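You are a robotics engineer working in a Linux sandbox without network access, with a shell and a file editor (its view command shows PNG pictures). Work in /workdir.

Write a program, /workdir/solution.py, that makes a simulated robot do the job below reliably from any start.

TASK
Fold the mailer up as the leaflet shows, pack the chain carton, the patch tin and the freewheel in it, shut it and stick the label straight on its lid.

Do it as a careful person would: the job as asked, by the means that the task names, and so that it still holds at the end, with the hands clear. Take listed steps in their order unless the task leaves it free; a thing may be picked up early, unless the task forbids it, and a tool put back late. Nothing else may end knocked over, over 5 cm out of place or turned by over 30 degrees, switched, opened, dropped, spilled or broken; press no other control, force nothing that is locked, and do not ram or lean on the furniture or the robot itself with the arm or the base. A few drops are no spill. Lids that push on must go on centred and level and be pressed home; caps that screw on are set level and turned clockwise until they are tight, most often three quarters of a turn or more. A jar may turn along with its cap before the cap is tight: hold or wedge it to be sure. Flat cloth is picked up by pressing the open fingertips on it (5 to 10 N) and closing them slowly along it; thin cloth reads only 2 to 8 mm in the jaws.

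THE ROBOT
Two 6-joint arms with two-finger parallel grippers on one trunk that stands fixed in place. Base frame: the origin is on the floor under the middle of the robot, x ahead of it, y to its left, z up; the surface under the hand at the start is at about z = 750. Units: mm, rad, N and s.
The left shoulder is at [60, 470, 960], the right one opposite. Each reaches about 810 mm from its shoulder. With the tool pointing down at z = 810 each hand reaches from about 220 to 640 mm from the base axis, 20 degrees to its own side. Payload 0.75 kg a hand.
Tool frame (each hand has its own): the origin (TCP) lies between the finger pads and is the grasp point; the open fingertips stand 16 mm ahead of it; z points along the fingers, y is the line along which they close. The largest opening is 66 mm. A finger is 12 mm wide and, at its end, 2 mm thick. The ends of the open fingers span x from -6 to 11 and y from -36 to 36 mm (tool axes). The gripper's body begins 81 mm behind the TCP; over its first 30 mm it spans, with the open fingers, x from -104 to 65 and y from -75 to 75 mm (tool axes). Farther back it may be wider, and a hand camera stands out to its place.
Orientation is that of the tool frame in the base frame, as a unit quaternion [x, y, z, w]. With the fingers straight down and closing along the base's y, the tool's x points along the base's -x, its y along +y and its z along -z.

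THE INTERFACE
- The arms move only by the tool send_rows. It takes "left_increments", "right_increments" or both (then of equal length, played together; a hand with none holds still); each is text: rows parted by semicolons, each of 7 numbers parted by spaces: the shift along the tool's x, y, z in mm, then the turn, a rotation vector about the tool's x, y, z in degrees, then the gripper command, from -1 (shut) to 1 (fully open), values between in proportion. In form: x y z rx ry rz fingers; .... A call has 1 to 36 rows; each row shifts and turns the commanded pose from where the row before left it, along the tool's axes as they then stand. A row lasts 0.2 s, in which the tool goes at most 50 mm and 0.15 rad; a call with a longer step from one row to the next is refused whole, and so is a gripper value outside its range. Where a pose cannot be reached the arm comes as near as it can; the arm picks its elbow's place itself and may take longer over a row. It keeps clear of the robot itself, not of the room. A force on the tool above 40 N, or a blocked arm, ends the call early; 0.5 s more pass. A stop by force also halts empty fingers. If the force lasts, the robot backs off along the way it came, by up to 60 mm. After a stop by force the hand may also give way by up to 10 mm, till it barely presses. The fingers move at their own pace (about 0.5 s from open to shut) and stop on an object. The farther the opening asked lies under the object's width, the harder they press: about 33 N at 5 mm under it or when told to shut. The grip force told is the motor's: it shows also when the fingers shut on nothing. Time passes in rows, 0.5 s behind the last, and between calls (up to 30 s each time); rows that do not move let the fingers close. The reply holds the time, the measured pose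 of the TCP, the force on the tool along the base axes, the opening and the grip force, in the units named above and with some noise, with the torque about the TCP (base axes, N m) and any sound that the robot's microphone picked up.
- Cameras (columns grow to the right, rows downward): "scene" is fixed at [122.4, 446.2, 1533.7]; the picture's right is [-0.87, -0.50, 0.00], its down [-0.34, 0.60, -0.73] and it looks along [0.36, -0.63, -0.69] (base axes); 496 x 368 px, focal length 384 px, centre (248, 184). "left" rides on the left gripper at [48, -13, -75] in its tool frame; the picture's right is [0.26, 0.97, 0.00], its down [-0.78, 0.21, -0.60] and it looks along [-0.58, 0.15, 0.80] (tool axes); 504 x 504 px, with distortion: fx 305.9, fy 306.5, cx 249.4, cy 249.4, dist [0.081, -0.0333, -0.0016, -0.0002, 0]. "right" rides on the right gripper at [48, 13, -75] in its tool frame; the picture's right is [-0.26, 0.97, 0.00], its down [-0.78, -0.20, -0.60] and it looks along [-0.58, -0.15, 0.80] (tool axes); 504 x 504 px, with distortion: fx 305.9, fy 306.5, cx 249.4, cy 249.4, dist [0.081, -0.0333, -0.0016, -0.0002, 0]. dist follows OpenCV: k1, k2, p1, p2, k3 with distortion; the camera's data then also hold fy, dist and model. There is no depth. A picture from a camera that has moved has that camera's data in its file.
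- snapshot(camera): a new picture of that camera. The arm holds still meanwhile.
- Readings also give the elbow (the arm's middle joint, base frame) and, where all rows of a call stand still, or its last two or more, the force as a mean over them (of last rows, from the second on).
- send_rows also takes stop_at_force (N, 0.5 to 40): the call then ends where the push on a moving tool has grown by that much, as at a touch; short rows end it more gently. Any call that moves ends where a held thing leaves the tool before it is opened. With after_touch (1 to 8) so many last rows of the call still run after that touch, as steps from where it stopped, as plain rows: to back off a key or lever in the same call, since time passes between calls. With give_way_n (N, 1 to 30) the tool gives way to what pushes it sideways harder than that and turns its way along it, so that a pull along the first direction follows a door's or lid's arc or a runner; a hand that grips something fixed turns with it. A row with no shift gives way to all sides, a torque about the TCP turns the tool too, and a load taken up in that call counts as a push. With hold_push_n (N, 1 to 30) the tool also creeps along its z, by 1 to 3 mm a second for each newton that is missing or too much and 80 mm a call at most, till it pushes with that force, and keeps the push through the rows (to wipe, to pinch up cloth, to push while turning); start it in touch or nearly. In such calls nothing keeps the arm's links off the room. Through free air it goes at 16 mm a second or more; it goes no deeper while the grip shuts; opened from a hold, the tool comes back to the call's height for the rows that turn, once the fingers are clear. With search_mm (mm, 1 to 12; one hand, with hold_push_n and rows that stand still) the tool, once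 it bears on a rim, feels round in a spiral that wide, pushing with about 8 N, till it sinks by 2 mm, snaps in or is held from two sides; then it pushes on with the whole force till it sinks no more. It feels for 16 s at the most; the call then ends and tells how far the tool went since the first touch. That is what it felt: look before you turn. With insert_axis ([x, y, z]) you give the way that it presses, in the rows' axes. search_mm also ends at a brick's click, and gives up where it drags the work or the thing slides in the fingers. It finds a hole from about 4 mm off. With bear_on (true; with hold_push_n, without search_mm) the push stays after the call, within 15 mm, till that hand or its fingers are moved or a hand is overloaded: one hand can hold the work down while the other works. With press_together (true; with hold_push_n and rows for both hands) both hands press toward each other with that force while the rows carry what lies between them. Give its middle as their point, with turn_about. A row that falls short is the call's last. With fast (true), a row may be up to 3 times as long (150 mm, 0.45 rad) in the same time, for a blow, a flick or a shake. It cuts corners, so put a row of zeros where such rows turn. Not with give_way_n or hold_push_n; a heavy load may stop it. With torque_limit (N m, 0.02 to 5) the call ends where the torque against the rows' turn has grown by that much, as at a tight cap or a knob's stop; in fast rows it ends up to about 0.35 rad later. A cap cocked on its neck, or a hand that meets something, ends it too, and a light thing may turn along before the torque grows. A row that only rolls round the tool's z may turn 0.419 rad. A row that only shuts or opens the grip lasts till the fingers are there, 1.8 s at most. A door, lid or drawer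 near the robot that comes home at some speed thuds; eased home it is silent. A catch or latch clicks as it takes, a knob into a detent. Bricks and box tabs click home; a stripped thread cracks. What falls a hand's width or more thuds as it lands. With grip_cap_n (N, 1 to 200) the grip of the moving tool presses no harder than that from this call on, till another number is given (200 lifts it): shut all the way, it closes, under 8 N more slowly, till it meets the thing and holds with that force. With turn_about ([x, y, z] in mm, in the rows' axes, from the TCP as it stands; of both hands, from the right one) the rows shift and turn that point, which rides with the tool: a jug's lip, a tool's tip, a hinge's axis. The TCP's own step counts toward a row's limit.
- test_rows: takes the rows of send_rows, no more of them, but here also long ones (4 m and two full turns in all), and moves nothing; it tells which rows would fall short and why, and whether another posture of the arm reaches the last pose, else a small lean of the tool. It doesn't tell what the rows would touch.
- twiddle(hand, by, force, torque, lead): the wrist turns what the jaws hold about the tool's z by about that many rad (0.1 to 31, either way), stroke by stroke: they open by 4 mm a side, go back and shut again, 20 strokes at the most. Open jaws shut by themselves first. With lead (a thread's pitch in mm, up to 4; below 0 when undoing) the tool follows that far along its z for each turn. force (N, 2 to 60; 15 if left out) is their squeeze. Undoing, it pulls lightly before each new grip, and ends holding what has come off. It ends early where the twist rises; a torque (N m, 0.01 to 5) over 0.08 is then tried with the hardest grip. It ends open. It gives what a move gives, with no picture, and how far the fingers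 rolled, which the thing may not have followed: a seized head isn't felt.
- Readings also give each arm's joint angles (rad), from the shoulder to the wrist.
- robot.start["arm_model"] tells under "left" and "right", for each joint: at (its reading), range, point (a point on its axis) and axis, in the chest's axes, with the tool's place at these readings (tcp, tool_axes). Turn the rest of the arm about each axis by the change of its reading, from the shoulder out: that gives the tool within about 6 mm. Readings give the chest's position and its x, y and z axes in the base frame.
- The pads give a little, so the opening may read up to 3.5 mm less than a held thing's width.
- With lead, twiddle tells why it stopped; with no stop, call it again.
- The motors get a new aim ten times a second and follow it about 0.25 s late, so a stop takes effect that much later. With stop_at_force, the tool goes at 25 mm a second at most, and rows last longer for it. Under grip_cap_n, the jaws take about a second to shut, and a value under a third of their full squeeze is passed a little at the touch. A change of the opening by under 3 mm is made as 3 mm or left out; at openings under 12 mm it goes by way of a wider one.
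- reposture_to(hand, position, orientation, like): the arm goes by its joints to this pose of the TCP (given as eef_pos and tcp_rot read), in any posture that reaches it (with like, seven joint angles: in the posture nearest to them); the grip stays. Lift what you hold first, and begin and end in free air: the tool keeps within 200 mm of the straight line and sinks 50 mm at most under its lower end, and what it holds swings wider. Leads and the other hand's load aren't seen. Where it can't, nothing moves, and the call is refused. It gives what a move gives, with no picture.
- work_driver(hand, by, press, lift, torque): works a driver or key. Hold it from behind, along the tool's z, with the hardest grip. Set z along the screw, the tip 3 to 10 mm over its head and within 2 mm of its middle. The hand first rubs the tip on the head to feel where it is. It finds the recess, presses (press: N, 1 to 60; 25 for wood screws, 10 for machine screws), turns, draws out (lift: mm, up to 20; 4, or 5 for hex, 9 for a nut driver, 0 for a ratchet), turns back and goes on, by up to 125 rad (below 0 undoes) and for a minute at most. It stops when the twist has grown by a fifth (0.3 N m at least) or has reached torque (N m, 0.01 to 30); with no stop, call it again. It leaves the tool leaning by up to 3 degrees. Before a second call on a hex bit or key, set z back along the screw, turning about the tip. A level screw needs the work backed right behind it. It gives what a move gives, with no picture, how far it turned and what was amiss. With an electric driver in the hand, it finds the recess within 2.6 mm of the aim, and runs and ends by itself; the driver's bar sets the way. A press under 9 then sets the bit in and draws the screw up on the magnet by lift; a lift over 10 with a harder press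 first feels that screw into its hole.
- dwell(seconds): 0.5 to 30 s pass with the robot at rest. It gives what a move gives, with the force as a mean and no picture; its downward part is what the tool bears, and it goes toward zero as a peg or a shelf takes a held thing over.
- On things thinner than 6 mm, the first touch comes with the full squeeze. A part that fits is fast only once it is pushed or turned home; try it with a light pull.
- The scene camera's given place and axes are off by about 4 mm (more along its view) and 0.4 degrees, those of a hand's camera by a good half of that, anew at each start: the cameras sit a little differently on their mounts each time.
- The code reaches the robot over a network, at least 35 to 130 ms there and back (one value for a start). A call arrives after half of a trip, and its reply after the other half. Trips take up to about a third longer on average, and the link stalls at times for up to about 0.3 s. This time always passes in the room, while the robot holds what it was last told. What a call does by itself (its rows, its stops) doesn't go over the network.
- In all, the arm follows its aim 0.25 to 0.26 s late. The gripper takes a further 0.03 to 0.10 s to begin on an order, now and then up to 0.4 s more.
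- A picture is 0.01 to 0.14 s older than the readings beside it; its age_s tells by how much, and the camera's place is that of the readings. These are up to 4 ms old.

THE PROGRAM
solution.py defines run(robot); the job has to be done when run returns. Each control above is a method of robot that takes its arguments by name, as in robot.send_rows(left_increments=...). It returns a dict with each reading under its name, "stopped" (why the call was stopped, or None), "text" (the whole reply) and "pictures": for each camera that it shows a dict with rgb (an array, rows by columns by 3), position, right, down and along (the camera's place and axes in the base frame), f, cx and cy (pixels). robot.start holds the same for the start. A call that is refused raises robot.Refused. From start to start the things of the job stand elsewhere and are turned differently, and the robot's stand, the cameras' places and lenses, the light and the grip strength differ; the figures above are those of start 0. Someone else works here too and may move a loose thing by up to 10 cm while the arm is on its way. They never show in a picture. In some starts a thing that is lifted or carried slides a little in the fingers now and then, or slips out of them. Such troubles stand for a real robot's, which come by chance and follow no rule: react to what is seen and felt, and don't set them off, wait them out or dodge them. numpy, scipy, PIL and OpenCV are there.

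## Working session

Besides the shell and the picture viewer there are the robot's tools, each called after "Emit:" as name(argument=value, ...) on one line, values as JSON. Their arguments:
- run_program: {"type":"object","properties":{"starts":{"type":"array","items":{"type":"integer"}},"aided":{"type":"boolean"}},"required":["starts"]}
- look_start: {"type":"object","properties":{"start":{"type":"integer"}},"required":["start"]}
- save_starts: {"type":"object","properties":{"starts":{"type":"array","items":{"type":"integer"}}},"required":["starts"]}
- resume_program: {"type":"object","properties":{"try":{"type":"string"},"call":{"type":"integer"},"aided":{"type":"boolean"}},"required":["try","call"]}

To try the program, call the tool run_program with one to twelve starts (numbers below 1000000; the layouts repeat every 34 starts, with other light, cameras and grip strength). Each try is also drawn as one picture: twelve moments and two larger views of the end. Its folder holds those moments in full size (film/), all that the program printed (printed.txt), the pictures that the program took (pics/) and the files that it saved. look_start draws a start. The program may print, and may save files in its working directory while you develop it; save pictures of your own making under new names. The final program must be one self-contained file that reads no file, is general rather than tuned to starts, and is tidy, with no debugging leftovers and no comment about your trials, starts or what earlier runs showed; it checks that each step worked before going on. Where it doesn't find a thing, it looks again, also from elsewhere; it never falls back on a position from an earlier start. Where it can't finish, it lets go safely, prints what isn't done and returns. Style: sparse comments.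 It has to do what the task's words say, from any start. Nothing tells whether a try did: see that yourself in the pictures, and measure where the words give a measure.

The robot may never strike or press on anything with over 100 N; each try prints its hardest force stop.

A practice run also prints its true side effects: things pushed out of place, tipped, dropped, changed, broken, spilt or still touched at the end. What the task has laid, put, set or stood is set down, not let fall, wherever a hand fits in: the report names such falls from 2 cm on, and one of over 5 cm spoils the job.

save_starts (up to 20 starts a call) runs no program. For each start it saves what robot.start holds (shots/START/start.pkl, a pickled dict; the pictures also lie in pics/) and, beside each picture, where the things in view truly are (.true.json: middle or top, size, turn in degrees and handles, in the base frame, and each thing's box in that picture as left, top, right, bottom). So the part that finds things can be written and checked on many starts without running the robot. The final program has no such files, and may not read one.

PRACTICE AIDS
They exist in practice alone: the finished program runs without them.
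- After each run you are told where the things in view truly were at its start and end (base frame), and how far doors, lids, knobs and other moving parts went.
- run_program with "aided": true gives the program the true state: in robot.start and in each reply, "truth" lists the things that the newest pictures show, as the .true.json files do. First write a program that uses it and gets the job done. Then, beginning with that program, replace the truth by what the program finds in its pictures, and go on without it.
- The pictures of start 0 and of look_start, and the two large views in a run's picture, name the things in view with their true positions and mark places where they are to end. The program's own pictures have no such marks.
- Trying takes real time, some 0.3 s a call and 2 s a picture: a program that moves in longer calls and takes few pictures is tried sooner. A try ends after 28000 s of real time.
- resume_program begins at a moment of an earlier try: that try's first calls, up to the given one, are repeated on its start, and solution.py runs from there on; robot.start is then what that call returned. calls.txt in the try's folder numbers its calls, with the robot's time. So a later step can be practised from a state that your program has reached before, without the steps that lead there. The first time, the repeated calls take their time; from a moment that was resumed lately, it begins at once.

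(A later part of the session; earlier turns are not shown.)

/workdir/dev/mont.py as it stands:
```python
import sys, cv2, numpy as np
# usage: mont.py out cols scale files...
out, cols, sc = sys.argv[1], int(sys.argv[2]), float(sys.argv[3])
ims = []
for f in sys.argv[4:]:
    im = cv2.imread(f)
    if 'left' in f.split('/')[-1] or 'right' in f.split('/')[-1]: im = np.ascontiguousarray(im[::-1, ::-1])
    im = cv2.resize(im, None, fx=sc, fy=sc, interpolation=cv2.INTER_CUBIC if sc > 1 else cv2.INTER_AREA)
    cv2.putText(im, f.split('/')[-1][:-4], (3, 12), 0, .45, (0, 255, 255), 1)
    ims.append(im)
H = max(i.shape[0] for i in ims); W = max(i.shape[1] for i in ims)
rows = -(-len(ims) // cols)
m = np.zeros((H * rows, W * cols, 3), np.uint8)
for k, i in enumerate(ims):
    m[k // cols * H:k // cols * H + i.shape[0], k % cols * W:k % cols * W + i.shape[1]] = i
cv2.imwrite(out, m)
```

View /workdir/tmp/m.png

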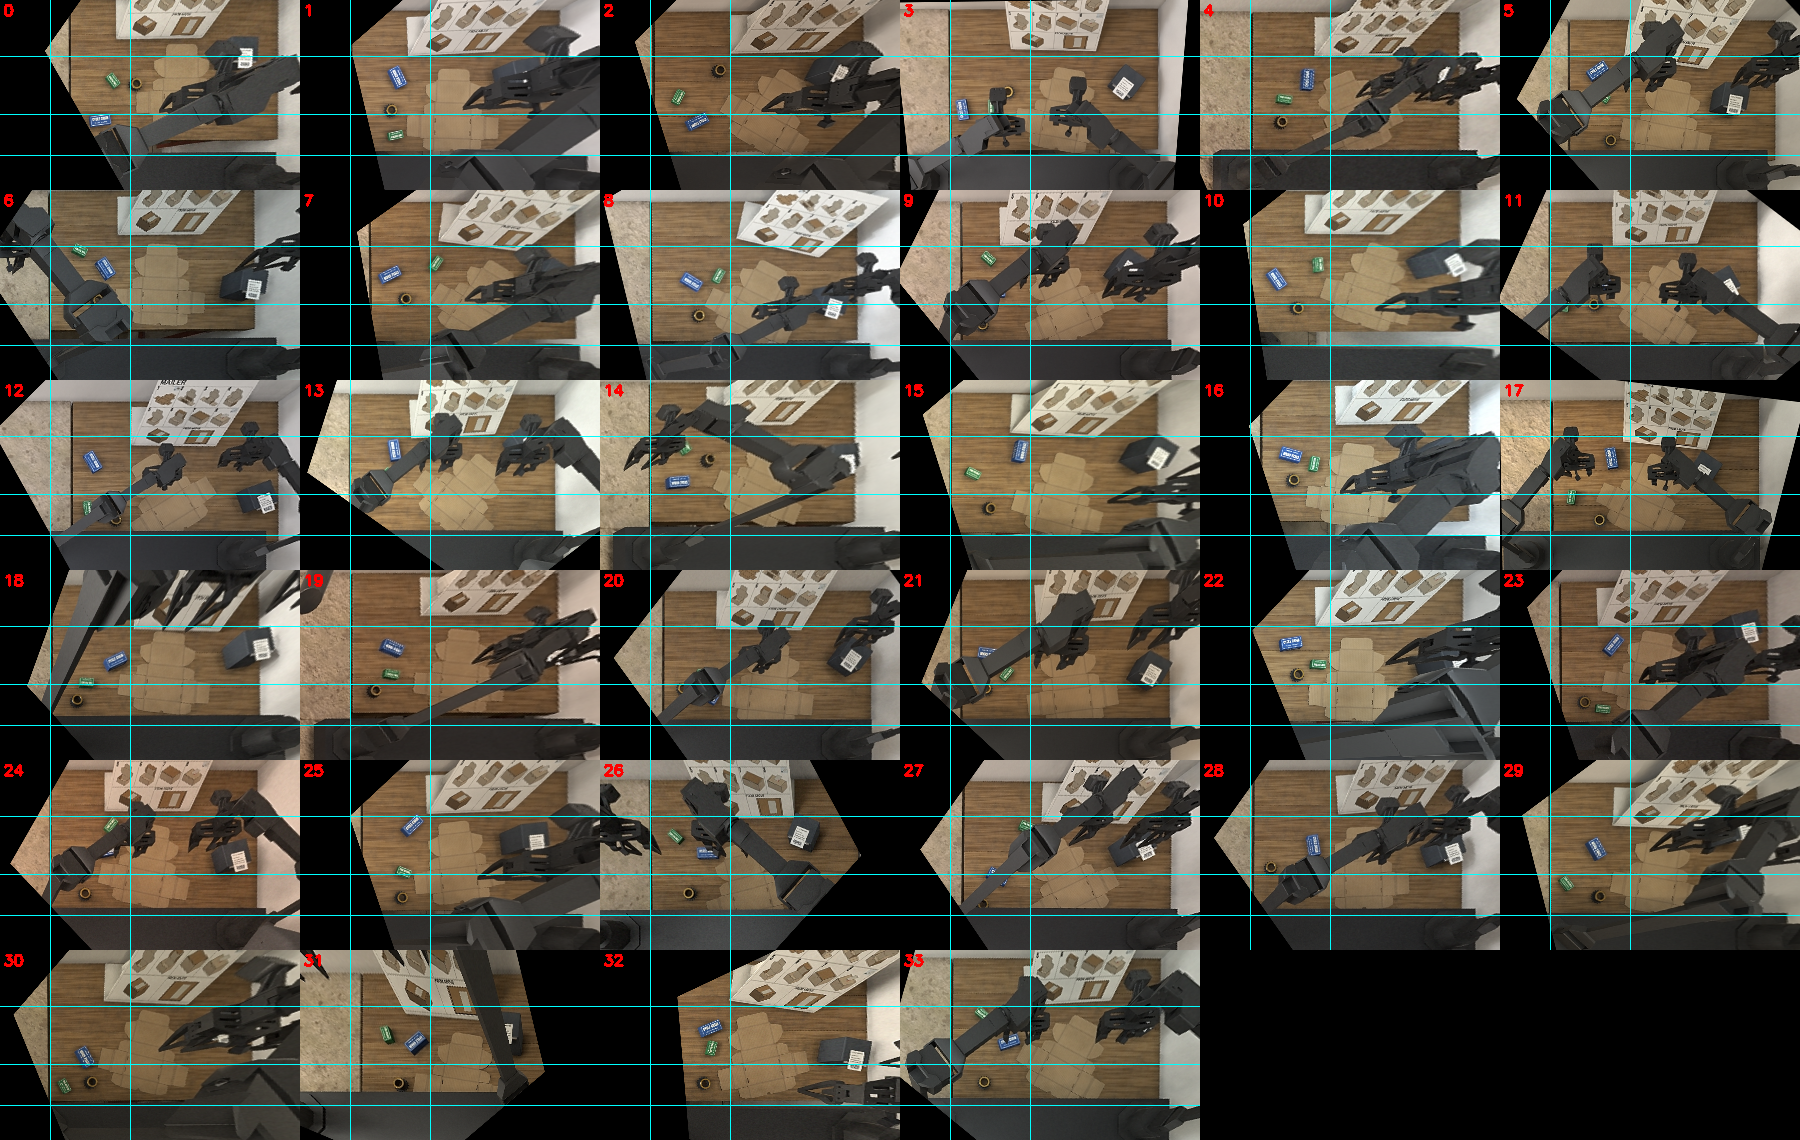

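```bash
cd /workdir && ls && ls dev src && cat src/a_core.py
```

```text
__pycache__
dev
pics
runs
shots
solution.py
src
start0
tmp
dev:
dbg.py
e1.py
e10.py
e11.py
e2.py
e3.py
e4.py
e5.py
e6.py
e7.py
e8.py
e9.py
kin0.py
last.sh
lib.py
lib0.py
logc.py
mk.py
mk.sh
mont.py
replay.py
txt.py
views.py
vis0.py
vis1.py

src:
a_core.py
b_flat.py
c_bot.py
import cv2
import numpy as np
from scipy.ndimage import gaussian_filter1d
from scipy.optimize import least_squares
from scipy.spatial.transform import Rotation as Rot

TABLE = 750.0
HANDS = ('left', 'right')
SIDE = {'left': -1, 'right': 1}
JOINTS = [0, 1, 3, 4, 5, 6]
EX, EY, EZ = np.eye(3)


class Failed(Exception):
    pass


def vec(*v):
    return np.array(v, float)


def unit(v):
    v = np.asarray(v, float)
    return v / np.linalg.norm(v)


def expm(w):
    a = np.sqrt(w @ w)
    if a < 1e-12:
        return np.eye(3)
    x, y, z = w / a
    K = np.array([[0, -z, y], [z, 0, -x], [-y, x, 0]])
    return np.eye(3) + np.sin(a) * K + (1 - np.cos(a)) * K @ K


def logm(R):
    return Rot.from_matrix(R).as_rotvec()


def rot(axis, deg):
    return expm(unit(axis) * np.radians(deg))


def frame(z, y):
    z = unit(z)
    y = unit(np.asarray(y, float) - z * np.dot(y, z))
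    return np.column_stack([np.cross(y, z), y, z])


def cross(a, b):
    return a[..., [1, 2, 0]] * b[..., [2, 0, 1]] - a[..., [2, 0, 1]] * b[..., [1, 2, 0]]


DOWN = frame(-EZ, EY)
TIP = vec(4.7, 0, 16)


class Arm:
    """Kinematics of one arm. Poses are those of the point between the fingertips."""
    STIFFNESS = vec(150, 320, 330, 50, 115, 30) * 1000

    def __init__(self, name, start):
        self.name = name
        m = start['arm_model'][name]
        self.at = np.array(m['at'])[JOINTS]
        self.limits = np.array(m['range'])[JOINTS]
        self.axes = np.array([unit(m['axis'][j]) for j in JOINTS])
        self.points = np.array(m['point'])[JOINTS] + vec(0, 0, round(start['chest position'][2]))
        self.tcp = np.array(m['tcp']) + vec(0, 0, round(start['chest position'][2]))
        self.tool = Rot.from_matrix(np.array(m['tool_axes']).T).as_matrix()
        self.offset = np.zeros(6)
        self.mount = np.zeros(6)
        self.read(start)
        self.cmd = self.raw
        self.goal = self.q.copy()
        self.lag = sum(self.friction(self.q)) / 2
        self.opening = 66.0
        self.push = np.zeros(3)

    def fk(self, q):
        R, t = np.eye(3), np.zeros(3)
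        axes, points = np.empty((6, 3)), np.empty((6, 3))
        for j in range(6):
            axes[j], points[j] = R @ self.axes[j], R @ self.points[j] + t
            Q = expm(axes[j] * (q[j] - self.at[j]))
            R, t = Q @ R, Q @ (t - points[j]) + points[j]
        p = R @ self.tcp + t
        return p, R @ self.tool, cross(axes, p - points).T, axes.T

    def true(self, q):
        p, R, Jp, Jr = self.fk(q + self.offset)
        return p + R @ TIP, R, Jp + cross(Jr.T, R @ TIP).T, Jr

    def ik(self, p, R, q):
        q = q.copy()
        for _ in range(40):
            p0, R0, Jp, Jr = self.true(q)
            e = np.r_[p - p0, 200 * logm(R @ R0.T)]
            if np.abs(e).max() < .02:
                break
            J = np.vstack([Jp, 200 * Jr])
            d = np.linalg.solve(J.T @ J + np.eye(6), J.T @ e)
            q += d * min(1, .3 / np.abs(d).max())
        return q, np.abs(e).max()

    def read(self, reply):
        n = self.name
        self.raw = np.array(reply[n + '_eef_pos']), Rot.from_quat(reply[n + '_tcp_rot']).as_matrix()
        q = np.array(reply[n + '_joint angles'])[JOINTS]
        p, _, Jp, _ = self.fk(q)
        self.q = q + Jp.T @ np.linalg.solve(Jp @ Jp.T + 3e3 * np.eye(3), self.raw[0] - p)
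        self.width = reply[n + '_gripper_width']
        self.force = np.array(reply[n + '_force'])

    @property
    def pose(self):
        return self.true(self.q)[:2]

    @property
    def aim(self):
        return self.true(self.goal)[:2]

    def friction(self, q):
        """How far the joints rest off their command after turning up and after turning down."""
        p, R = self.fk(q)[:2]
        reach = np.linalg.norm((p - 200 * R[:, 2] - self.points[1])[:2]) - 450
        return vec(-2.5, -11 + .028 * reach, -8, -2, 0, -3) / 1000, vec(2.5, 27 + .075 * reach, 7.5, 2, 7, 3) / 1000

    def trim(self, gain):
        """Put a miss in free air down to the command, so that the next row makes up for it."""
        p0, R0 = self.fk(self.goal)[:2]
        p1, R1 = self.fk(self.goal + gain * (self.q - self.goal))[:2]
        self.cmd = self.cmd[0] + p1 - p0, R1 @ R0.T @ self.cmd[1]

    def row(self, q, opening, push):
        """One row towards joint angles q, leading each joint by its friction and by what it takes to push."""
        lo, hi = self.friction(q)
        self.lag = np.clip(self.lag - (q - self.goal) * (hi - lo) / .004, lo, hi)
        self.goal, self.opening, self.push = q, opening, push
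        p1, R1 = self.fk(q - self.lag + push @ self.true(q)[2] / self.STIFFNESS)[:2]
        p0, R0 = self.cmd
        shift, turn = R0.T @ (p1 - p0), logm(R0.T @ R1)
        shift *= min(1, 49.5 / max(np.linalg.norm(shift), 1e-9))
        turn *= min(1, .148 / max(np.linalg.norm(turn), 1e-9))
        row = np.round(np.r_[shift, np.degrees(turn), opening / 33 - 1], 3)
        self.cmd = p0 + R0 @ row[:3], R0 @ expm(np.radians(row[3:6]))
        return ' '.join('%.3f' % x for x in row)


def camera_pose(pic):
    R = np.column_stack([pic['right'], pic['down'], pic['along']])
    return np.array(pic['position'], float), Rot.from_matrix(R).as_matrix()


def project(pic, X, pose):
    c = (np.asarray(X, float) - pose[0]) @ pose[1]
    z = np.maximum(c[..., 2], 1e-3)
    x, y = c[..., 0] / z, c[..., 1] / z
    if 'dist' in pic:
        k1, k2, p1, p2, k3 = pic['dist']
        r2 = np.minimum(x * x + y * y, 2.0)
        k = 1 + k1 * r2 + k2 * r2 ** 2 + k3 * r2 ** 3
        x, y = x * k + 2 * p1 * x * y + p2 * (r2 + 2 * x * x), y * k + p1 * (r2 + 2 * y * y) + 2 * p2 * x * y
    return np.clip(np.stack([pic['f'] * x + pic['cx'], pic.get('fy', pic['f']) * y + pic['cy']], -1), -9999, 9999)


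def sample(img, px):
    px = px.astype(np.float32)
    shape = px.shape[:-1]
    px = px.reshape(shape[0], -1, 2)
    return cv2.remap(img, px[..., 0], px[..., 1], cv2.INTER_LINEAR).reshape(shape + img.shape[2:])


def nudge(pose, x):
    return pose[0] + x[:3], expm(x[3:6]) @ pose[1]
```

```bash
cd /workdir && cat src/b_flat.py src/c_bot.py
```

```text
# The flat blank in its own frame: x to the right, y towards the lid, in mm.
CARD = 2.6
HALF_OUTLINE = [
    (0, 287.3), (58, 287.3), (63, 286), (70.5, 281.5), (76.5, 273), (77.5, 255), (77.5, 230.5), (82.5, 230), (82.5, 223),
    (136.3, 204.3), (136.3, 169.5), (126, 154), (115, 139), (104, 129), (93, 123.5), (82.5, 121.5), (82.5, 120),
    (90.3, 120), (90.3, 118), (118.5, 116), (142.5, 102), (142.5, 63), (139.5, 60), (139.5, 58), (156.3, 58), (156.3, 54),
    (163, 53.5), (224.3, 50.5), (224.3, -50.5), (163, -53.5), (156.3, -54), (156.3, -58), (139.5, -58), (139.5, -60),
    (142.5, -63), (142.5, -102), (118.5, -116), (90.3, -118), (90.3, -119.3), (10.5, -119.3), (7.4, -111.9), (0, -108.8)]
OUTLINE = np.array(HALF_OUTLINE + [(-u, v) for u, v in HALF_OUTLINE[-2:0:-1]], float)
RIM, CUT, CREASE = 0, 1, 2


def flat_marks():
    lines = [(a, b, RIM) for a, b in zip(OUTLINE, np.roll(OUTLINE, -1, 0))]
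    for s in (-1, 1):
        for t in (-1, 1):
            lines += [((87 * s, 19 * t), (87 * s, 40.5 * t), CUT), ((95 * s, 59 * t), (137 * s, 59 * t), CUT),
                      ((90 * s, 64 * t), (90 * s, 114 * t), CREASE)]
        lines.append(((81.8 * s, 128), (81.8 * s, 220), CREASE))
    lines += [((-75, v), (75, v), CREASE) for v in (-56.5, 56.5, 119.4, 229.1)]
    marks = []
    for a, b, kind in lines:
        a, d = np.array(a, float), np.subtract(b, a)
        length = np.linalg.norm(d)
        n, d = int(length / 7), d / length
        marks += [(*(a + d * (2 + (i + .5) / n * (length - 4))), -d[1], d[0], kind) for i in range(n)]
    marks = np.array(marks)
    return marks[:, :2], marks[:, 2:4], marks[:, 4].astype(int)


MARKS, MARK_NORMALS, MARK_KINDS = flat_marks()


class Place:
    """A frame that lies on the table."""

    def __init__(self, x, y, yaw):
        self.xyt = vec(x, y, yaw)
        self.origin, self.R = vec(x, y, TABLE), expm(EZ * yaw)

    def __call__(self, p):
        return self.origin + np.asarray(p, float) @ self.R.T

    def flat(self, uv, z=CARD):
        return self.origin + uv @ self.R[:, :2].T + EZ * z

    def local(self, p):
        return (p - self.origin) @ self.R


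def card_contrast(pic):
    """Log brightness in which card stands out from wood, and where either is in view."""
    rgb = pic['rgb'].astype(np.float32) + 8
    soft = cv2.GaussianBlur(rgb, (0, 0), 1.5)
    brown = ((np.log(soft[..., 0] / soft[..., 2]) > .24) & (soft[..., 0] > 60)).astype(np.uint8)
    brown = cv2.morphologyEx(brown, cv2.MORPH_CLOSE, np.ones((9, 9), np.uint8))
    brown = cv2.erode(brown, np.ones((5, 5), np.uint8), borderValue=0)
    return np.log(rgb[..., 2] * .7 + rgb[..., 1] * .3), brown.astype(np.float32)


def search_blank(pic, pose, guess, reach, turn, count=1):
    """The likeliest places of the flat blank round a guess, by its outline."""
    grey, usable = card_contrast(pic)
    res, k = 3.0, int(reach / 3)
    axis = np.arange(-110 - k, 111 + k) * res
    px = project(pic, guess.flat(np.stack(np.meshgrid(axis, axis), -1)), pose)
    seen = cv2.erode((sample(usable, px) > .99).astype(np.uint8), np.ones((3, 3), np.uint8))
    gy, gx = np.gradient(sample(cv2.GaussianBlur(grey, (0, 0), 1.0), px))
    weight = seen / (np.hypot(gx, gy) + .05)
    gx, gy = (cv2.GaussianBlur(g * weight, (0, 0), 1.5) for g in (gx, gy))
    found = []
    for a in np.radians(np.arange(-turn, turn + .1, 2)):
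        R = expm(EZ * a)[:2, :2]
        cells = np.round(MARKS[MARK_KINDS == RIM] @ R.T / res).astype(int) + 110
        score = np.zeros((2 * k + 1, 2 * k + 1), np.float32)
        for (i, j), n in zip(cells, MARK_NORMALS[MARK_KINDS == RIM] @ R.T):
            score -= gx[j:j + 2 * k + 1, i:i + 2 * k + 1] * n[0] + gy[j:j + 2 * k + 1, i:i + 2 * k + 1] * n[1]
        j, i = np.unravel_index(score.argmax(), score.shape)
        found.append((score[j, i], Place(*guess.flat(vec(i - k, j - k) * res)[:2], guess.xyt[2] + a)))
    return [place for _, place in sorted(found, key=lambda f: -f[0])[:count]]


def fit_camera(pic, pose, place, radii=(14, 10, 6, 4, 3, 2.5)):
    """The camera pose that puts the blank's lines on those in the picture, its weight, and the share that fits."""
    grey, usable = card_contrast(pic)
    grey = cv2.GaussianBlur(grey, (0, 0), .7)
    along = MARK_NORMALS[:, ::-1] * [1, -1]
    origin, rows = pose[0], np.arange(len(MARKS))
    for radius in radii:
        s = np.linspace(-1, 1, 41) * (radius + 3)
        ds = s[1] - s[0]
        uv = (MARKS[:, None, None] + s[:, None, None] * MARK_NORMALS[:, None, None]
              + np.linspace(-2.5, 2.5, 5)[:, None] * along[:, None, None])
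        px = project(pic, place.flat(uv), pose)
        profile, seen = sample(grey, px).mean(2), sample(usable, px).min(2) > .9
        step = -gaussian_filter1d(profile, .8 / ds, order=1, mode='nearest') / ds
        line = gaussian_filter1d(profile, 1.5 / ds, order=2, mode='nearest', truncate=6) / ds ** 2 * 2
        r = np.where((MARK_KINDS == RIM)[:, None], step, line) * (np.abs(s) <= radius) * seen
        k = np.clip(r.argmax(1), 1, len(s) - 2)
        a, b, c = r[rows, k - 1], r[rows, k], r[rows, k + 1]
        seen = seen[:, 14:27].all(1)
        good = (a > 0) & (c > 0) & (b > np.where(MARK_KINDS == CREASE, .008, .025)) & seen
        good &= (MARK_KINDS != CREASE) | (radius < 7)
        if good.sum() < 20:
            return pose, np.zeros((6, 6)), 0, 0.0
        offset = s[k] + ds * .5 * (a - c) / np.minimum(a - 2 * b + c, -1e-9)
        X = place.flat(MARKS[good])
        hit = project(pic, place.flat((MARKS + offset[:, None] * MARK_NORMALS)[good]), pose)
        t = project(pic, place.flat((MARKS + along)[good]), pose) - project(pic, X, pose)
        normal = t[:, ::-1] * [1, -1] / np.maximum(np.linalg.norm(t, axis=1), 1e-9)[:, None]
        fit = least_squares(
            lambda x: np.r_[((project(pic, X, nudge(pose, x)) - hit) * normal).sum(1), (pose[0] + x[:3] - origin) / 60],
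            np.zeros(6), x_scale=[1, 1, 1, .003, .003, .003], loss='cauchy', f_scale=radius / 5, max_nfev=15)
        pose = nudge(pose, fit.x)
    fitting = int((np.abs(fit.fun[:-3]) < .8).sum())
    return pose, fit.jac.T @ fit.jac, fitting, fitting / seen.sum()


class View:
    """A picture together with the readings at its time."""

    def __init__(self, pic, arm=None):
        self.pic, self.arm = pic, arm
        if arm:
            self.q, self.width = arm.q.copy(), arm.width
            p, R = camera_pose(pic)
            self.eye = arm.raw[1].T @ (p - arm.raw[0]) - TIP, arm.raw[1].T @ R

    @property
    def pose(self):
        if not self.arm:
            return camera_pose(self.pic)
        p, R = self.arm.true(self.q)[:2]
        c, C = nudge(self.arm.eye, self.arm.mount)
        return p + R @ c, R @ C


class Bot:
    def __init__(self, robot):
        self.robot, self.reply = robot, robot.start
        self.arms = {h: Arm(h, robot.start) for h in HANDS}
        for h, arm in self.arms.items():
            arm.eye = View(robot.start['pictures'][h], arm).eye

    def update(self, reply):
        self.reply = reply
        for arm in self.arms.values():
            arm.read(reply)

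    def look(self, camera):
        return View(self.robot.snapshot(camera=camera)['pictures'][camera], self.arms.get(camera))

    def move(self, speed=25, turn=6.5, rest=0, **ways):
        """Play ways of (point, orientation, opening, push) for one hand or both; speed is in mm a row."""
        count = max(len(w) for w in ways.values())
        steps, plans = np.ones(count, int), {}
        for h, way in ways.items():
            arm = self.arms[h]
            plan = [(*arm.aim, arm.opening, arm.push)]
            for i in range(count):
                given = (*way[i], None, None, None) if i < len(way) else (None,) * 4
                plan.append(tuple(old if new is None else new for old, new in zip(plan[-1], given)))
                (p0, R0, _, f0), (p1, R1, _, f1) = plan[-2:]
                need = max(np.linalg.norm(p1 - p0) / speed, np.degrees(np.linalg.norm(logm(R1 @ R0.T))) / turn,
                           np.linalg.norm(f1 - f0) / 2.5)
                steps[i] = max(steps[i], np.ceil(need - .05))
            plans[h] = plan
        paths = {}
        for h, plan in plans.items():
            arm = self.arms[h]
            q, paths[h] = arm.goal, []
            for (p0, R0, _, f0), (p1, R1, opening, f1), n in zip(plan, plan[1:], steps):
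                w = logm(R1 @ R0.T)
                for f in np.arange(1, n + 1) / n:
                    q, miss = arm.ik(p0 + (p1 - p0) * f, expm(w * f) @ R0, q)
                    if miss > 1 or (q < arm.limits[:, 0] + .03).any() or (q > arm.limits[:, 1] - .03).any():
                        raise Failed('the %s hand cannot reach %s %s' % (h, np.round(p0 + (p1 - p0) * f), np.round(q, 2)))
                    paths[h].append((q, opening, f0 + (f1 - f0) * f))
            paths[h] += paths[h][-1:] * rest
        self.play(paths)

    def go(self, speed=40, turn=7.5, **ways):
        """A move that ends in free air."""
        self.move(speed, turn, 1, **ways)
        for h in ways:
            self.arms[h].trim(.7)

    def swing(self, **goals):
        """Go by the joints to the given angles."""
        paths = {}
        for h, stops in goals.items():
            arm = self.arms[h]
            q0, paths[h] = arm.goal, []
            for q1 in map(np.array, stops):
                poses = [arm.fk(q0 + (q1 - q0) * f)[:2] for f in np.linspace(0, 1, 7)]
                n = int(6 * max(max(np.linalg.norm(b[0] - a[0]) / 45, np.linalg.norm(logm(b[1] @ a[1].T)) / .14)
                                for a, b in zip(poses, poses[1:]))) + 1
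                paths[h] += [(q0 + (q1 - q0) * (i + 1) / n, arm.opening, np.zeros(3)) for i in range(n)]
                q0 = q1
        count = max(len(p) for p in paths.values()) + 1
        self.play({h: p + p[-1:] * (count - len(p)) for h, p in paths.items()})

    def play(self, paths):
        for i in range(0, max(len(p) for p in paths.values()), 36):
            rows = {h + '_increments': '; '.join(self.arms[h].row(*x) for x in p[i:i + 36]) for h, p in paths.items()}
            self.update(self.robot.send_rows(**rows))
            if self.reply['stopped']:
                raise Failed('stopped: %s' % self.reply['stopped'])

    def aim_camera(self, hand, target, along, distance, heading):
        """The hand's pose from which its camera looks along a direction at a target."""
        c, C = self.arms[hand].eye
        R = frame(along, heading) @ C.T
        return target - unit(along) * distance - R @ c, R


def calibrate(shots, place):
    """Fit the arms' reading errors and the blank's place to camera poses (view, pose, weight) in the blank's frame."""
    arms = list({view.arm for view, _, _ in shots})
    spread = np.r_[.025, .012, .012, .07, .04, .07, [2.0] * 3, [.004] * 3]
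    floor = np.diag(vec(.4, .4, .4, .0012, .0012, .0012) ** 2)
    whiten = [np.linalg.cholesky(np.linalg.inv(np.linalg.inv(w) + floor)).T for _, _, w in shots]

    def residuals(x):
        at = Place(*(place.xyt + x[:3] * [1, 1, .005]))
        for i, arm in enumerate(arms):
            arm.offset, arm.mount = (x[3 + 12 * i:15 + 12 * i] * spread).reshape(2, 6)
        out = [x[3:]]
        for arm in arms:
            q = next(view.q for view, _, _ in shots if view.arm is arm)
            out.append((arm.fk(q + arm.offset)[0] - arm.fk(q)[0]) / 6)
        for (view, (c, C), _), W in zip(shots, whiten):
            p, R = view.pose
            out.append(W @ np.r_[at.local(p) - c, logm(at.R.T @ R @ C.T)])
        return np.concatenate(out)

    fit = least_squares(residuals, np.zeros(3 + 12 * len(arms)), loss='soft_l1', f_scale=2.5)
    return Place(*(place.xyt + fit.x[:3] * [1, 1, .005])), residuals(fit.x)[15 * len(arms):].reshape(-1, 6)


def measure_blank(view, guess, reach, turn):
    """(view, camera pose in the blank's frame, weight) and the blank's rough place, or None if it isn't seen."""
    pose, home, best = view.pose, Place(0, 0, 0), None
    for place in search_blank(view.pic, pose, guess, reach, turn, 3):
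        (c, C), weight, count, share = fit_camera(view.pic, (home(place.local(pose[0])), place.R.T @ pose[1]), home)
        if count > 70 and share > .55 and (not best or count > best[0]):
            best = count, (view, (home.local(c), C), weight), place
            if share > .75:
                break
    return best and best[1:]
```

```bash
cd /workdir && cat dev/dbg.py dev/mk.py dev/e11.py dev/lib.py dev/last.sh; cat shots/19/pics/*scene*.true.json | head -150
```

```text
import pickle, base64, copy, re
CHECK=True
np.set_printoptions(suppress=True, precision=1, linewidth=220)
RESUME=None
class Log:
    def __init__(s, robot):
        s.r=robot; s.start=robot.start; s.Refused=robot.Refused; s.T={}; s.n=0; s.states={}; s.b=None; s.V={}; s.log=[]
        if RESUME: s.n=RESUME['n']; s.start=RESUME['start']; s.T=RESUME['T']
        s.see(robot.start); s.log.append((s.n,'start',{},robot.start))
    def see(s,r):
        for t in r.get('truth',[]): s.T[t['name']]=t
        s.fresh={t['name'] for t in r.get('truth',[])}
    def __getattr__(s, n):
        def f(**k):
            if n=='send_rows' and CHECK:
                t=s.r.test_rows(**{a:v for a,v in k.items() if a.endswith('increments')})['text']; s.n+=1
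                if 'every row' not in t: print('!!',s.n+1,re.sub(r'(row \d+), [\d, ]*',r'\1.. ',t)[:170])
            r=getattr(s.r,n)(**k); s.n+=1; s.log.append((s.n,n,k,r)); s.see(r); s.keep(); return r
        return f
    def keep(s):
        if s.b: s.states[s.n]=copy.deepcopy(dict(arms={h:vars(a) for h,a in s.b.arms.items()},V=s.V,T=s.T))
    def save(s):
        st=dict(s.start); st['pictures']={c:{k:v for k,v in p.items() if k!='rgb'} for c,p in st['pictures'].items()}
        pickle.dump(s.log,open('log.pkl','wb')); pickle.dump((st,s.states),open('states.pkl','wb'))
    def place(s):
        m=s.T['mailer']; return Place(m['centre'][0],m['centre'][1],np.radians(m['yaw']))
    def angles(s):
        ab=lambda n:''.join(w[0] for w in n.split()[1:]).upper()
        m=s.T['mailer']
        return '[%d %d %d y%d t%d] '%(*m['centre'],m['yaw'],m['tilt'])+' '.join('%s%d'%(ab(n),round(t['now'])) for n,t in sorted(s.T.items()) if 'now' in t and abs(t['now'])>1.5 and n in s.fresh)
def say(b,place,tag='',hands=HANDS):
    o='%d %s'%(b.robot.n,tag)
    for h in hands:
        a=b.arms[h]; o+=' %s %s e%s F%s w%.0f'%(h[0],place.local(a.pose[0]),(a.pose[0]-a.aim[0])@place.R,np.round(a.force@place.R).astype(int),a.width)
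    print(o,b.robot.angles() if 'mailer' in b.robot.T else '',' '.join(l for l in b.reply['text'].split('\n') if 'sound' in l or 'heard' in l))
def guarded(f):
    def run(robot):
        raw=robot.start; robot=Log(robot); b=robot.b=Bot(robot)
        if RESUME:
            for h,a in b.arms.items(): vars(a).update({k:v for k,v in RESUME['arms'][h].items() if k!='eye'})
            robot.V=RESUME['V']
            if 'left_eef_pos' in raw: b.update(raw)
        try: f(b,robot,robot.V)
        except Failed as e: print('FAILED',e)
        finally: robot.save()
    return run
PARK=(.35,0.,1.7,0,1.45,.35)
VIEWS=[(0.55,0.63,1.69,1.15,1.1,-0.43),(1.42,0.43,1.68,-0.86,1.61,-0.43),(1.43,0.33,1.72,-0.66,0.69,2.82),(0.81,0.79,0.95,0.11,1.36,2.78),(0.15,0.33,2.05,1.28,0.89,2.06)]
HOME=Place(355,0,-np.pi/2)
def quickcal(b,place):
    shots=[]
    for h in HANDS:
        arm=b.arms[h]; arm.opening=66
        for q in VIEWS:
            b.swing(**{h:[q]})
            m=measure_blank(b.look(h),place,75,12)
            if m: shots.append(m[0])
            else: print('no fit')
        b.swing(**{h:[PARK]})
    pl,res=calibrate(shots,place)
    print('cal',len(shots),pl.xyt[:2],np.degrees(pl.xyt[2]),'true',place.xyt[:2],np.degrees(place.xyt[2]),np.abs(res).max(1))
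    b.robot.V['pl']=pl.xyt; b.robot.keep(); print('calibrated at call',b.robot.n)
    return pl
def lean(h,p,tilt,roll=0):
    out=unit((p-vec(60,-470*SIDE[h],0))*[1,1,0]); z=np.sin(np.radians(tilt))*out-np.cos(np.radians(tilt))*EZ
    return frame(z,np.cross(EZ,out))@rot(EZ,roll*SIDE[h])
def truedrag(b,HOME=HOME):
    robot=b.robot
    b.swing(left=[PARK],right=[PARK])
    for i in range(3):
        pl=robot.place(); d=np.degrees(HOME.xyt[2]-pl.xyt[2])
        if abs(d)<2.5 and np.linalg.norm(pl.origin-HOME.origin)<8: break
        at={'left':vec(-135,20,4),'right':vec(125,20,4)}
        b.go(**{h:[(pl(at[h])+50*EZ,lean(h,pl(at[h]),20),0,0*EZ)] for h in HANDS})
        b.move(**{h:[(pl(at[h]),),(None,None,None,-7*EZ)] for h in HANDS},speed=10); say(b,pl,'press')
        b.move(**{h:[(HOME(at[h]),lean(h,HOME(at[h]),20))] for h in HANDS},speed=10,turn=3,rest=1); say(b,HOME,'drag')
        b.go(**{h:[(None,None,None,0*EZ),(HOME(at[h])+40*EZ,)] for h in HANDS},speed=20)
    b.swing(left=[PARK],right=[PARK])

def arc(h0,axis,r0,a):
    return h0+rot(axis,a)@r0
def wait(b,pl,s=3):
    b.update(b.robot.dwell(seconds=s)); say(b,pl,'wait',[])
def here(b):
    t=b.robot.place().xyt; return Place(*(t+b.robot.V.get('d',0)))
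import sys,glob,pickle,base64,py_compile,zlib
# mk.py exp.py [run call]
s=''.join(open(f).read() for f in sorted(glob.glob('/workdir/src/*.py')))+open('/workdir/dev/dbg.py').read()
if len(sys.argv)>2:
    run=glob.glob('/workdir/runs/%03d_*'%int(sys.argv[2]))[0]; n=int(sys.argv[3])
    st,states=pickle.load(open(run+'/states.pkl','rb'))
    R=dict(states[n],n=n,start=st)
    s=s.replace('RESUME=None','import zlib\nRESUME=pickle.loads(zlib.decompress(base64.b64decode(%r)))'%base64.b64encode(zlib.compress(pickle.dumps(R))))
    print(run.split('/')[-1],n)
s+=open(sys.argv[1]).read()
open('/workdir/solution.py','w').write(s); py_compile.compile('/workdir/solution.py',doraise=True)
@guarded
def run(b,robot,V):
    pl=here(b)
    W=lambda *p: pl(p); D=lambda *d: pl.R@vec(*d)
    p=W(-65,25,3)
    b.go(left=[(p+40*EZ,lean('left',p,30),0)])
    b.move(left=[(p+2*EZ,),(None,None,None,-6*EZ)],speed=8); say(b,pl,'hold',['left'])
    pl=here(b)
    RR=frame(D(-.2,0.12,-1),D(0,-1,0)); off=-33*RR[:,1]   # trailing finger at +y
    def T(v,z): return W(50,v,z)+off
    b.go(right=[(T(-128,50),RR,66)]); b.go(right=[(T(-128,10),)]); say(b,pl,'',['right'])
    b.move(right=[(T(-126,0),),(None,None,None,-4*EZ)],speed=3); say(b,pl,'down',['right'])
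    b.move(right=[(T(-119,0),None,None,D(0,2,-4)),(None,None,None,D(0,4,-3))],speed=3); say(b,pl,'push',['right']); b.look('right')
    for a in (10,20,30,40):
        a=np.radians(a); r=63
        b.move(right=[(T(-56.5-r*np.cos(a),r*np.sin(a)),None,None,D(0,3*np.cos(a),-3*np.sin(a)))],speed=3); say(b,pl,'up',['right'])
    b.move(right=[(None,None,None,0*EZ),(T(-128,40),)],speed=5); say(b,pl,'off',['right'])
    wait(b,pl,10)
    rest=robot.T['mailer front wall']['now']
    if rest<3: return
    for top in (60,90,110,130):
        a=np.radians(rest); dz=-10
        def P(a,r=63): a=np.radians(a); return T(-56.5-r*np.cos(a),r*np.sin(a)-10)
        b.move(right=[(P(rest)+D(0,-10,0),)],speed=8)
        way=[(P(a),None,None,D(0,1.5*(a<70),0)) for a in np.linspace(rest,top,8)]
        b.move(right=way,speed=5); say(b,pl,'to %d'%top,['right'])
        b.move(right=[(P(a)+D(0,-6,0),None,None,0*EZ) for a in np.linspace(top,top-35,4)],speed=8); say(b,pl,'off',[])
        rest=robot.T['mailer front wall']['now']
    wait(b,pl,30)
    b.look('scene')
import pickle,glob,sys
src=''.join(open(f).read() for f in sorted(glob.glob('/workdir/src/*.py')))
exec(compile(src,'src','exec'))
np.set_printoptions(suppress=True, precision=2, linewidth=220)
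def start(s): return pickle.load(open(f'/workdir/shots/{s}/start.pkl','rb'))
#!/bin/sh
# last.sh n cols scale : montage of the last n pictures of the newest run
cd /workdir; r=$(ls -dt runs/*/ | head -1); python3 dev/mont.py tmp/m.png ${2:-3} ${3:-1} $(ls $r/pics/*.png | tail -$1)
{"time_s": 0.0, "things": [{"name": "mailer", "centre": [372.0, -137.0, 751.0], "size": [186.0, 113.0, 3.0], "yaw": -95.0, "tilt": 0, "foot_top_z": [750.0, 753.0], "box": [242, 193, 270, 219]}, {"name": "chain carton", "centre": [560.0, 206.0, 759.0], "size": [100.0, 52.0, 18.0], "yaw": 68.0, "tilt": 0, "foot_top_z": [750.0, 768.0], "box": [176, 226, 203, 244]}, {"name": "mailer inside", "top": [376.0, -137.0, 753.0], "size": [142.0, 86.0], "yaw": -95.0}, {"name": "patch tin", "centre": [429.0, 210.0, 758.0], "size": [70.0, 40.0, 17.0], "yaw": 79.0, "tilt": 0, "foot_top_z": [750.0, 767.0], "box": [208, 236, 226, 251]}, {"name": "freewheel", "centre": [348.0, 291.0, 758.0], "size": [68.0, 68.0, 17.0], "yaw": 173.0, "tilt": 0, "foot_top_z": [750.0, 767.0], "box": [217, 254, 235, 267]}, {"name": "mailer left inner wall", "centre": [390.0, 56.0, 751.0], "handles": [[392.0, 79.0, 751.0]], "moves": "turns", "axis": [1.0, -0.09, 0.0], "pivot": [387.0, 25.0, 751.0], "now": 0.0, "shut_open": [90.0, 0.0], "box": [228, 220, 256, 234]}, {"name": "mailer left wall top", "centre": [387.0, 22.0, 751.0], "moves": "turns", "axis": [1.0, -0.09, 0.0], "pivot": [386.0, 19.0, 751.0], "now": 0.0, "shut_open": [90.0, 0.0]}, {"name": "mailer left outer wall", "centre": [383.0, -13.0, 751.0], "moves": "turns", "axis": [1.0, -0.09, 0.0], "pivot": [381.0, -44.0, 751.0], "now": -0.0, "shut_open": [90.0, 0.0], "box": [235, 212, 264, 227]}, {"name": "mailer left front ear", "centre": [296.0, -14.0, 751.0], "handles": [[302.0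, 5.0, 751.0]], "moves": "turns", "axis": [1.0, -0.09, 0.0], "pivot": [292.0, -39.0, 751.0], "now": -0.0, "shut_open": [90.0, 0.0], "box": [260, 219, 271, 228]}, {"name": "mailer front wall", "centre": [284.0, -129.0, 751.0], "moves": "turns", "axis": [0.09, 1.0, 0.0], "pivot": [316.0, -132.0, 751.0], "now": 0.0, "shut_open": [90.0, 0.0], "box": [265, 199, 295, 220]}, {"name": "mailer right front ear", "centre": [275.0, -243.0, 751.0], "handles": [[277.0, -263.0, 751.0]], "moves": "turns", "axis": [-1.0, 0.09, 0.0], "pivot": [275.0, -218.0, 751.0], "now": -0.0, "shut_open": [90.0, 0.0], "box": [284, 194, 297, 203]}, {"name": "mailer left back ear", "centre": [469.0, -31.0, 751.0], "handles": [[467.0, -11.0, 751.0]], "moves": "turns", "axis": [1.0, -0.09, 0.0], "pivot": [469.0, -56.0, 751.0], "now": 0.0, "shut_open": [90.0, 0.0], "box": [228, 208, 242, 217]}, {"name": "mailer right outer wall", "centre": [360.0, -261.0, 751.0], "moves": "turns", "axis": [-1.0, 0.09, 0.0], "pivot": [363.0, -230.0, 751.0], "now": -0.0, "shut_open": [90.0, 0.0], "box": [262, 187, 289, 199]}, {"name": "mailer back wall", "centre": [460.0, -145.0, 751.0], "moves": "turns", "axis": [-0.09, -1.0, 0.0], "pivot": [428.0, -142.0, 751.0], "now": -0.0, "shut_open": [90.0, 0.0], "box": [230, 190, 261, 211]}, {"name": "mailer right wall top", "centre": [357.0, -296.0, 751.0], "moves": "turns", "axis": [-1.0, 0.09, 0.0], "pivot": [357.0, -293.0, 751.0], "now": 0.0, "shut_open": [90.0, 0.0]}, {"name": "mailer right back ear", "centre": [447.0, -260.0, 751.0], "handles": [[442.0, -279.0, 751.0]], "moves": "turns", "axis": [-1.0, 0.09, 0.0], "pivot": [452.0, -235.0, 751.0], "now": 0.0, "shut_open": [90.0, 0.0], "box": [251, 186, 266, 193]}]}
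```

View /workdir/start0/pics/000_scene.png

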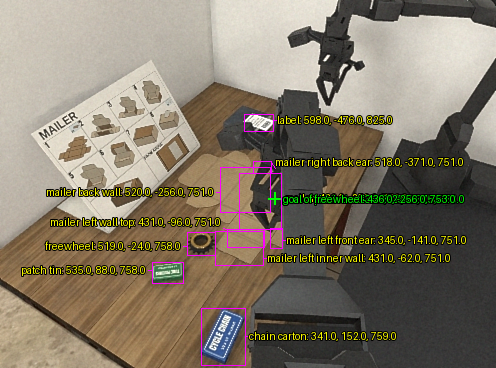

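```bash
cd /workdir && ls runs runs/023_start19 runs/023_start19/* tmp | head -150; cat runs/023_start19/printed.txt
```

```text
runs/023_start19/calls.txt
runs/023_start19/film.png
runs/023_start19/log.pkl
runs/023_start19/printed.txt
runs/023_start19/solution.py
runs/023_start19/states.pkl

runs:
003_start0
004_start0
005_start0
006_start0
007_start24
008_start24
009_start19
010_start19
011_start24
012_start24
013_start30
014_start3
014_start30
015_start30
016_start19
017_start19
018_start19
019_start19
020_start19
021_start19
022_start19
023_start19

runs/023_start19:
calls.txt
film
film.png
log.pkl
pics
printed.txt
solution.py
states.pkl

runs/023_start19/film:
00_93s.png
01_100s.png
02_100s.png
03_106s.png
04_113s.png
05_113s.png
06_119s.png
07_119s.png
08_127s.png
09_139s.png
10_139s.png
11_139s.png

runs/023_start19/pics:
096_right.json
096_right.png

tmp:
D.pkl
a.py
b.py
lay.py
leaf.png
m.png
m2.png
poses.pkl
scenes0.png
scenes1.png
scenes2.png
63 hold l [-63.2  24.3   5.5] e[ 1.8 -0.7  0.5] F[-3 -3  9] w0 [381 -32 751 y-91 t0]  
67  r [ 50.1 -94.7  13.1] e[-0.6  0.5 -0.6] F[-2  2  3] w66 [381 -32 751 y-91 t0]  
69 down r [ 50.7 -92.2   5. ] e[-0.1  1.   1.2] F[ 1 -1  6] w66 [381 -32 751 y-91 t0]  
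71 push r [ 51.7 -84.    4.8] e[1.  2.2 1. ] F[ 7 -6  3] w66 [382 -33 751 y-90 t0]  
74 up r [ 52.9 -81.1  15.8] e[2.1 4.7 1.1] F[ 0 -1 -6] w66 [383 -33 751 y-89 t0]  
76 up r [ 53.7 -79.   24.4] e[ 3.   3.9 -0.9] F[-1 -1 -6] w66 [383 -33 751 y-89 t0]  
78 up r [ 53.5 -73.5  34.8] e[ 2.8  4.8 -0.4] F[ 0 -1 -6] w66 [383 -33 751 y-89 t0]  
80 up r [ 53.5 -68.8  42.8] e[ 2.7  3.2 -1.5] F[-1 -1 -6] w66 [383 -33 751 y-89 t0]  
82 off r [ 53.1 -94.8  43.4] e[ 2.4  0.5 -0.4] F[-9  5 -4] w66 [383 -33 751 y-89 t0]  
83 wait [383 -33 751 y-89 t0]  
```

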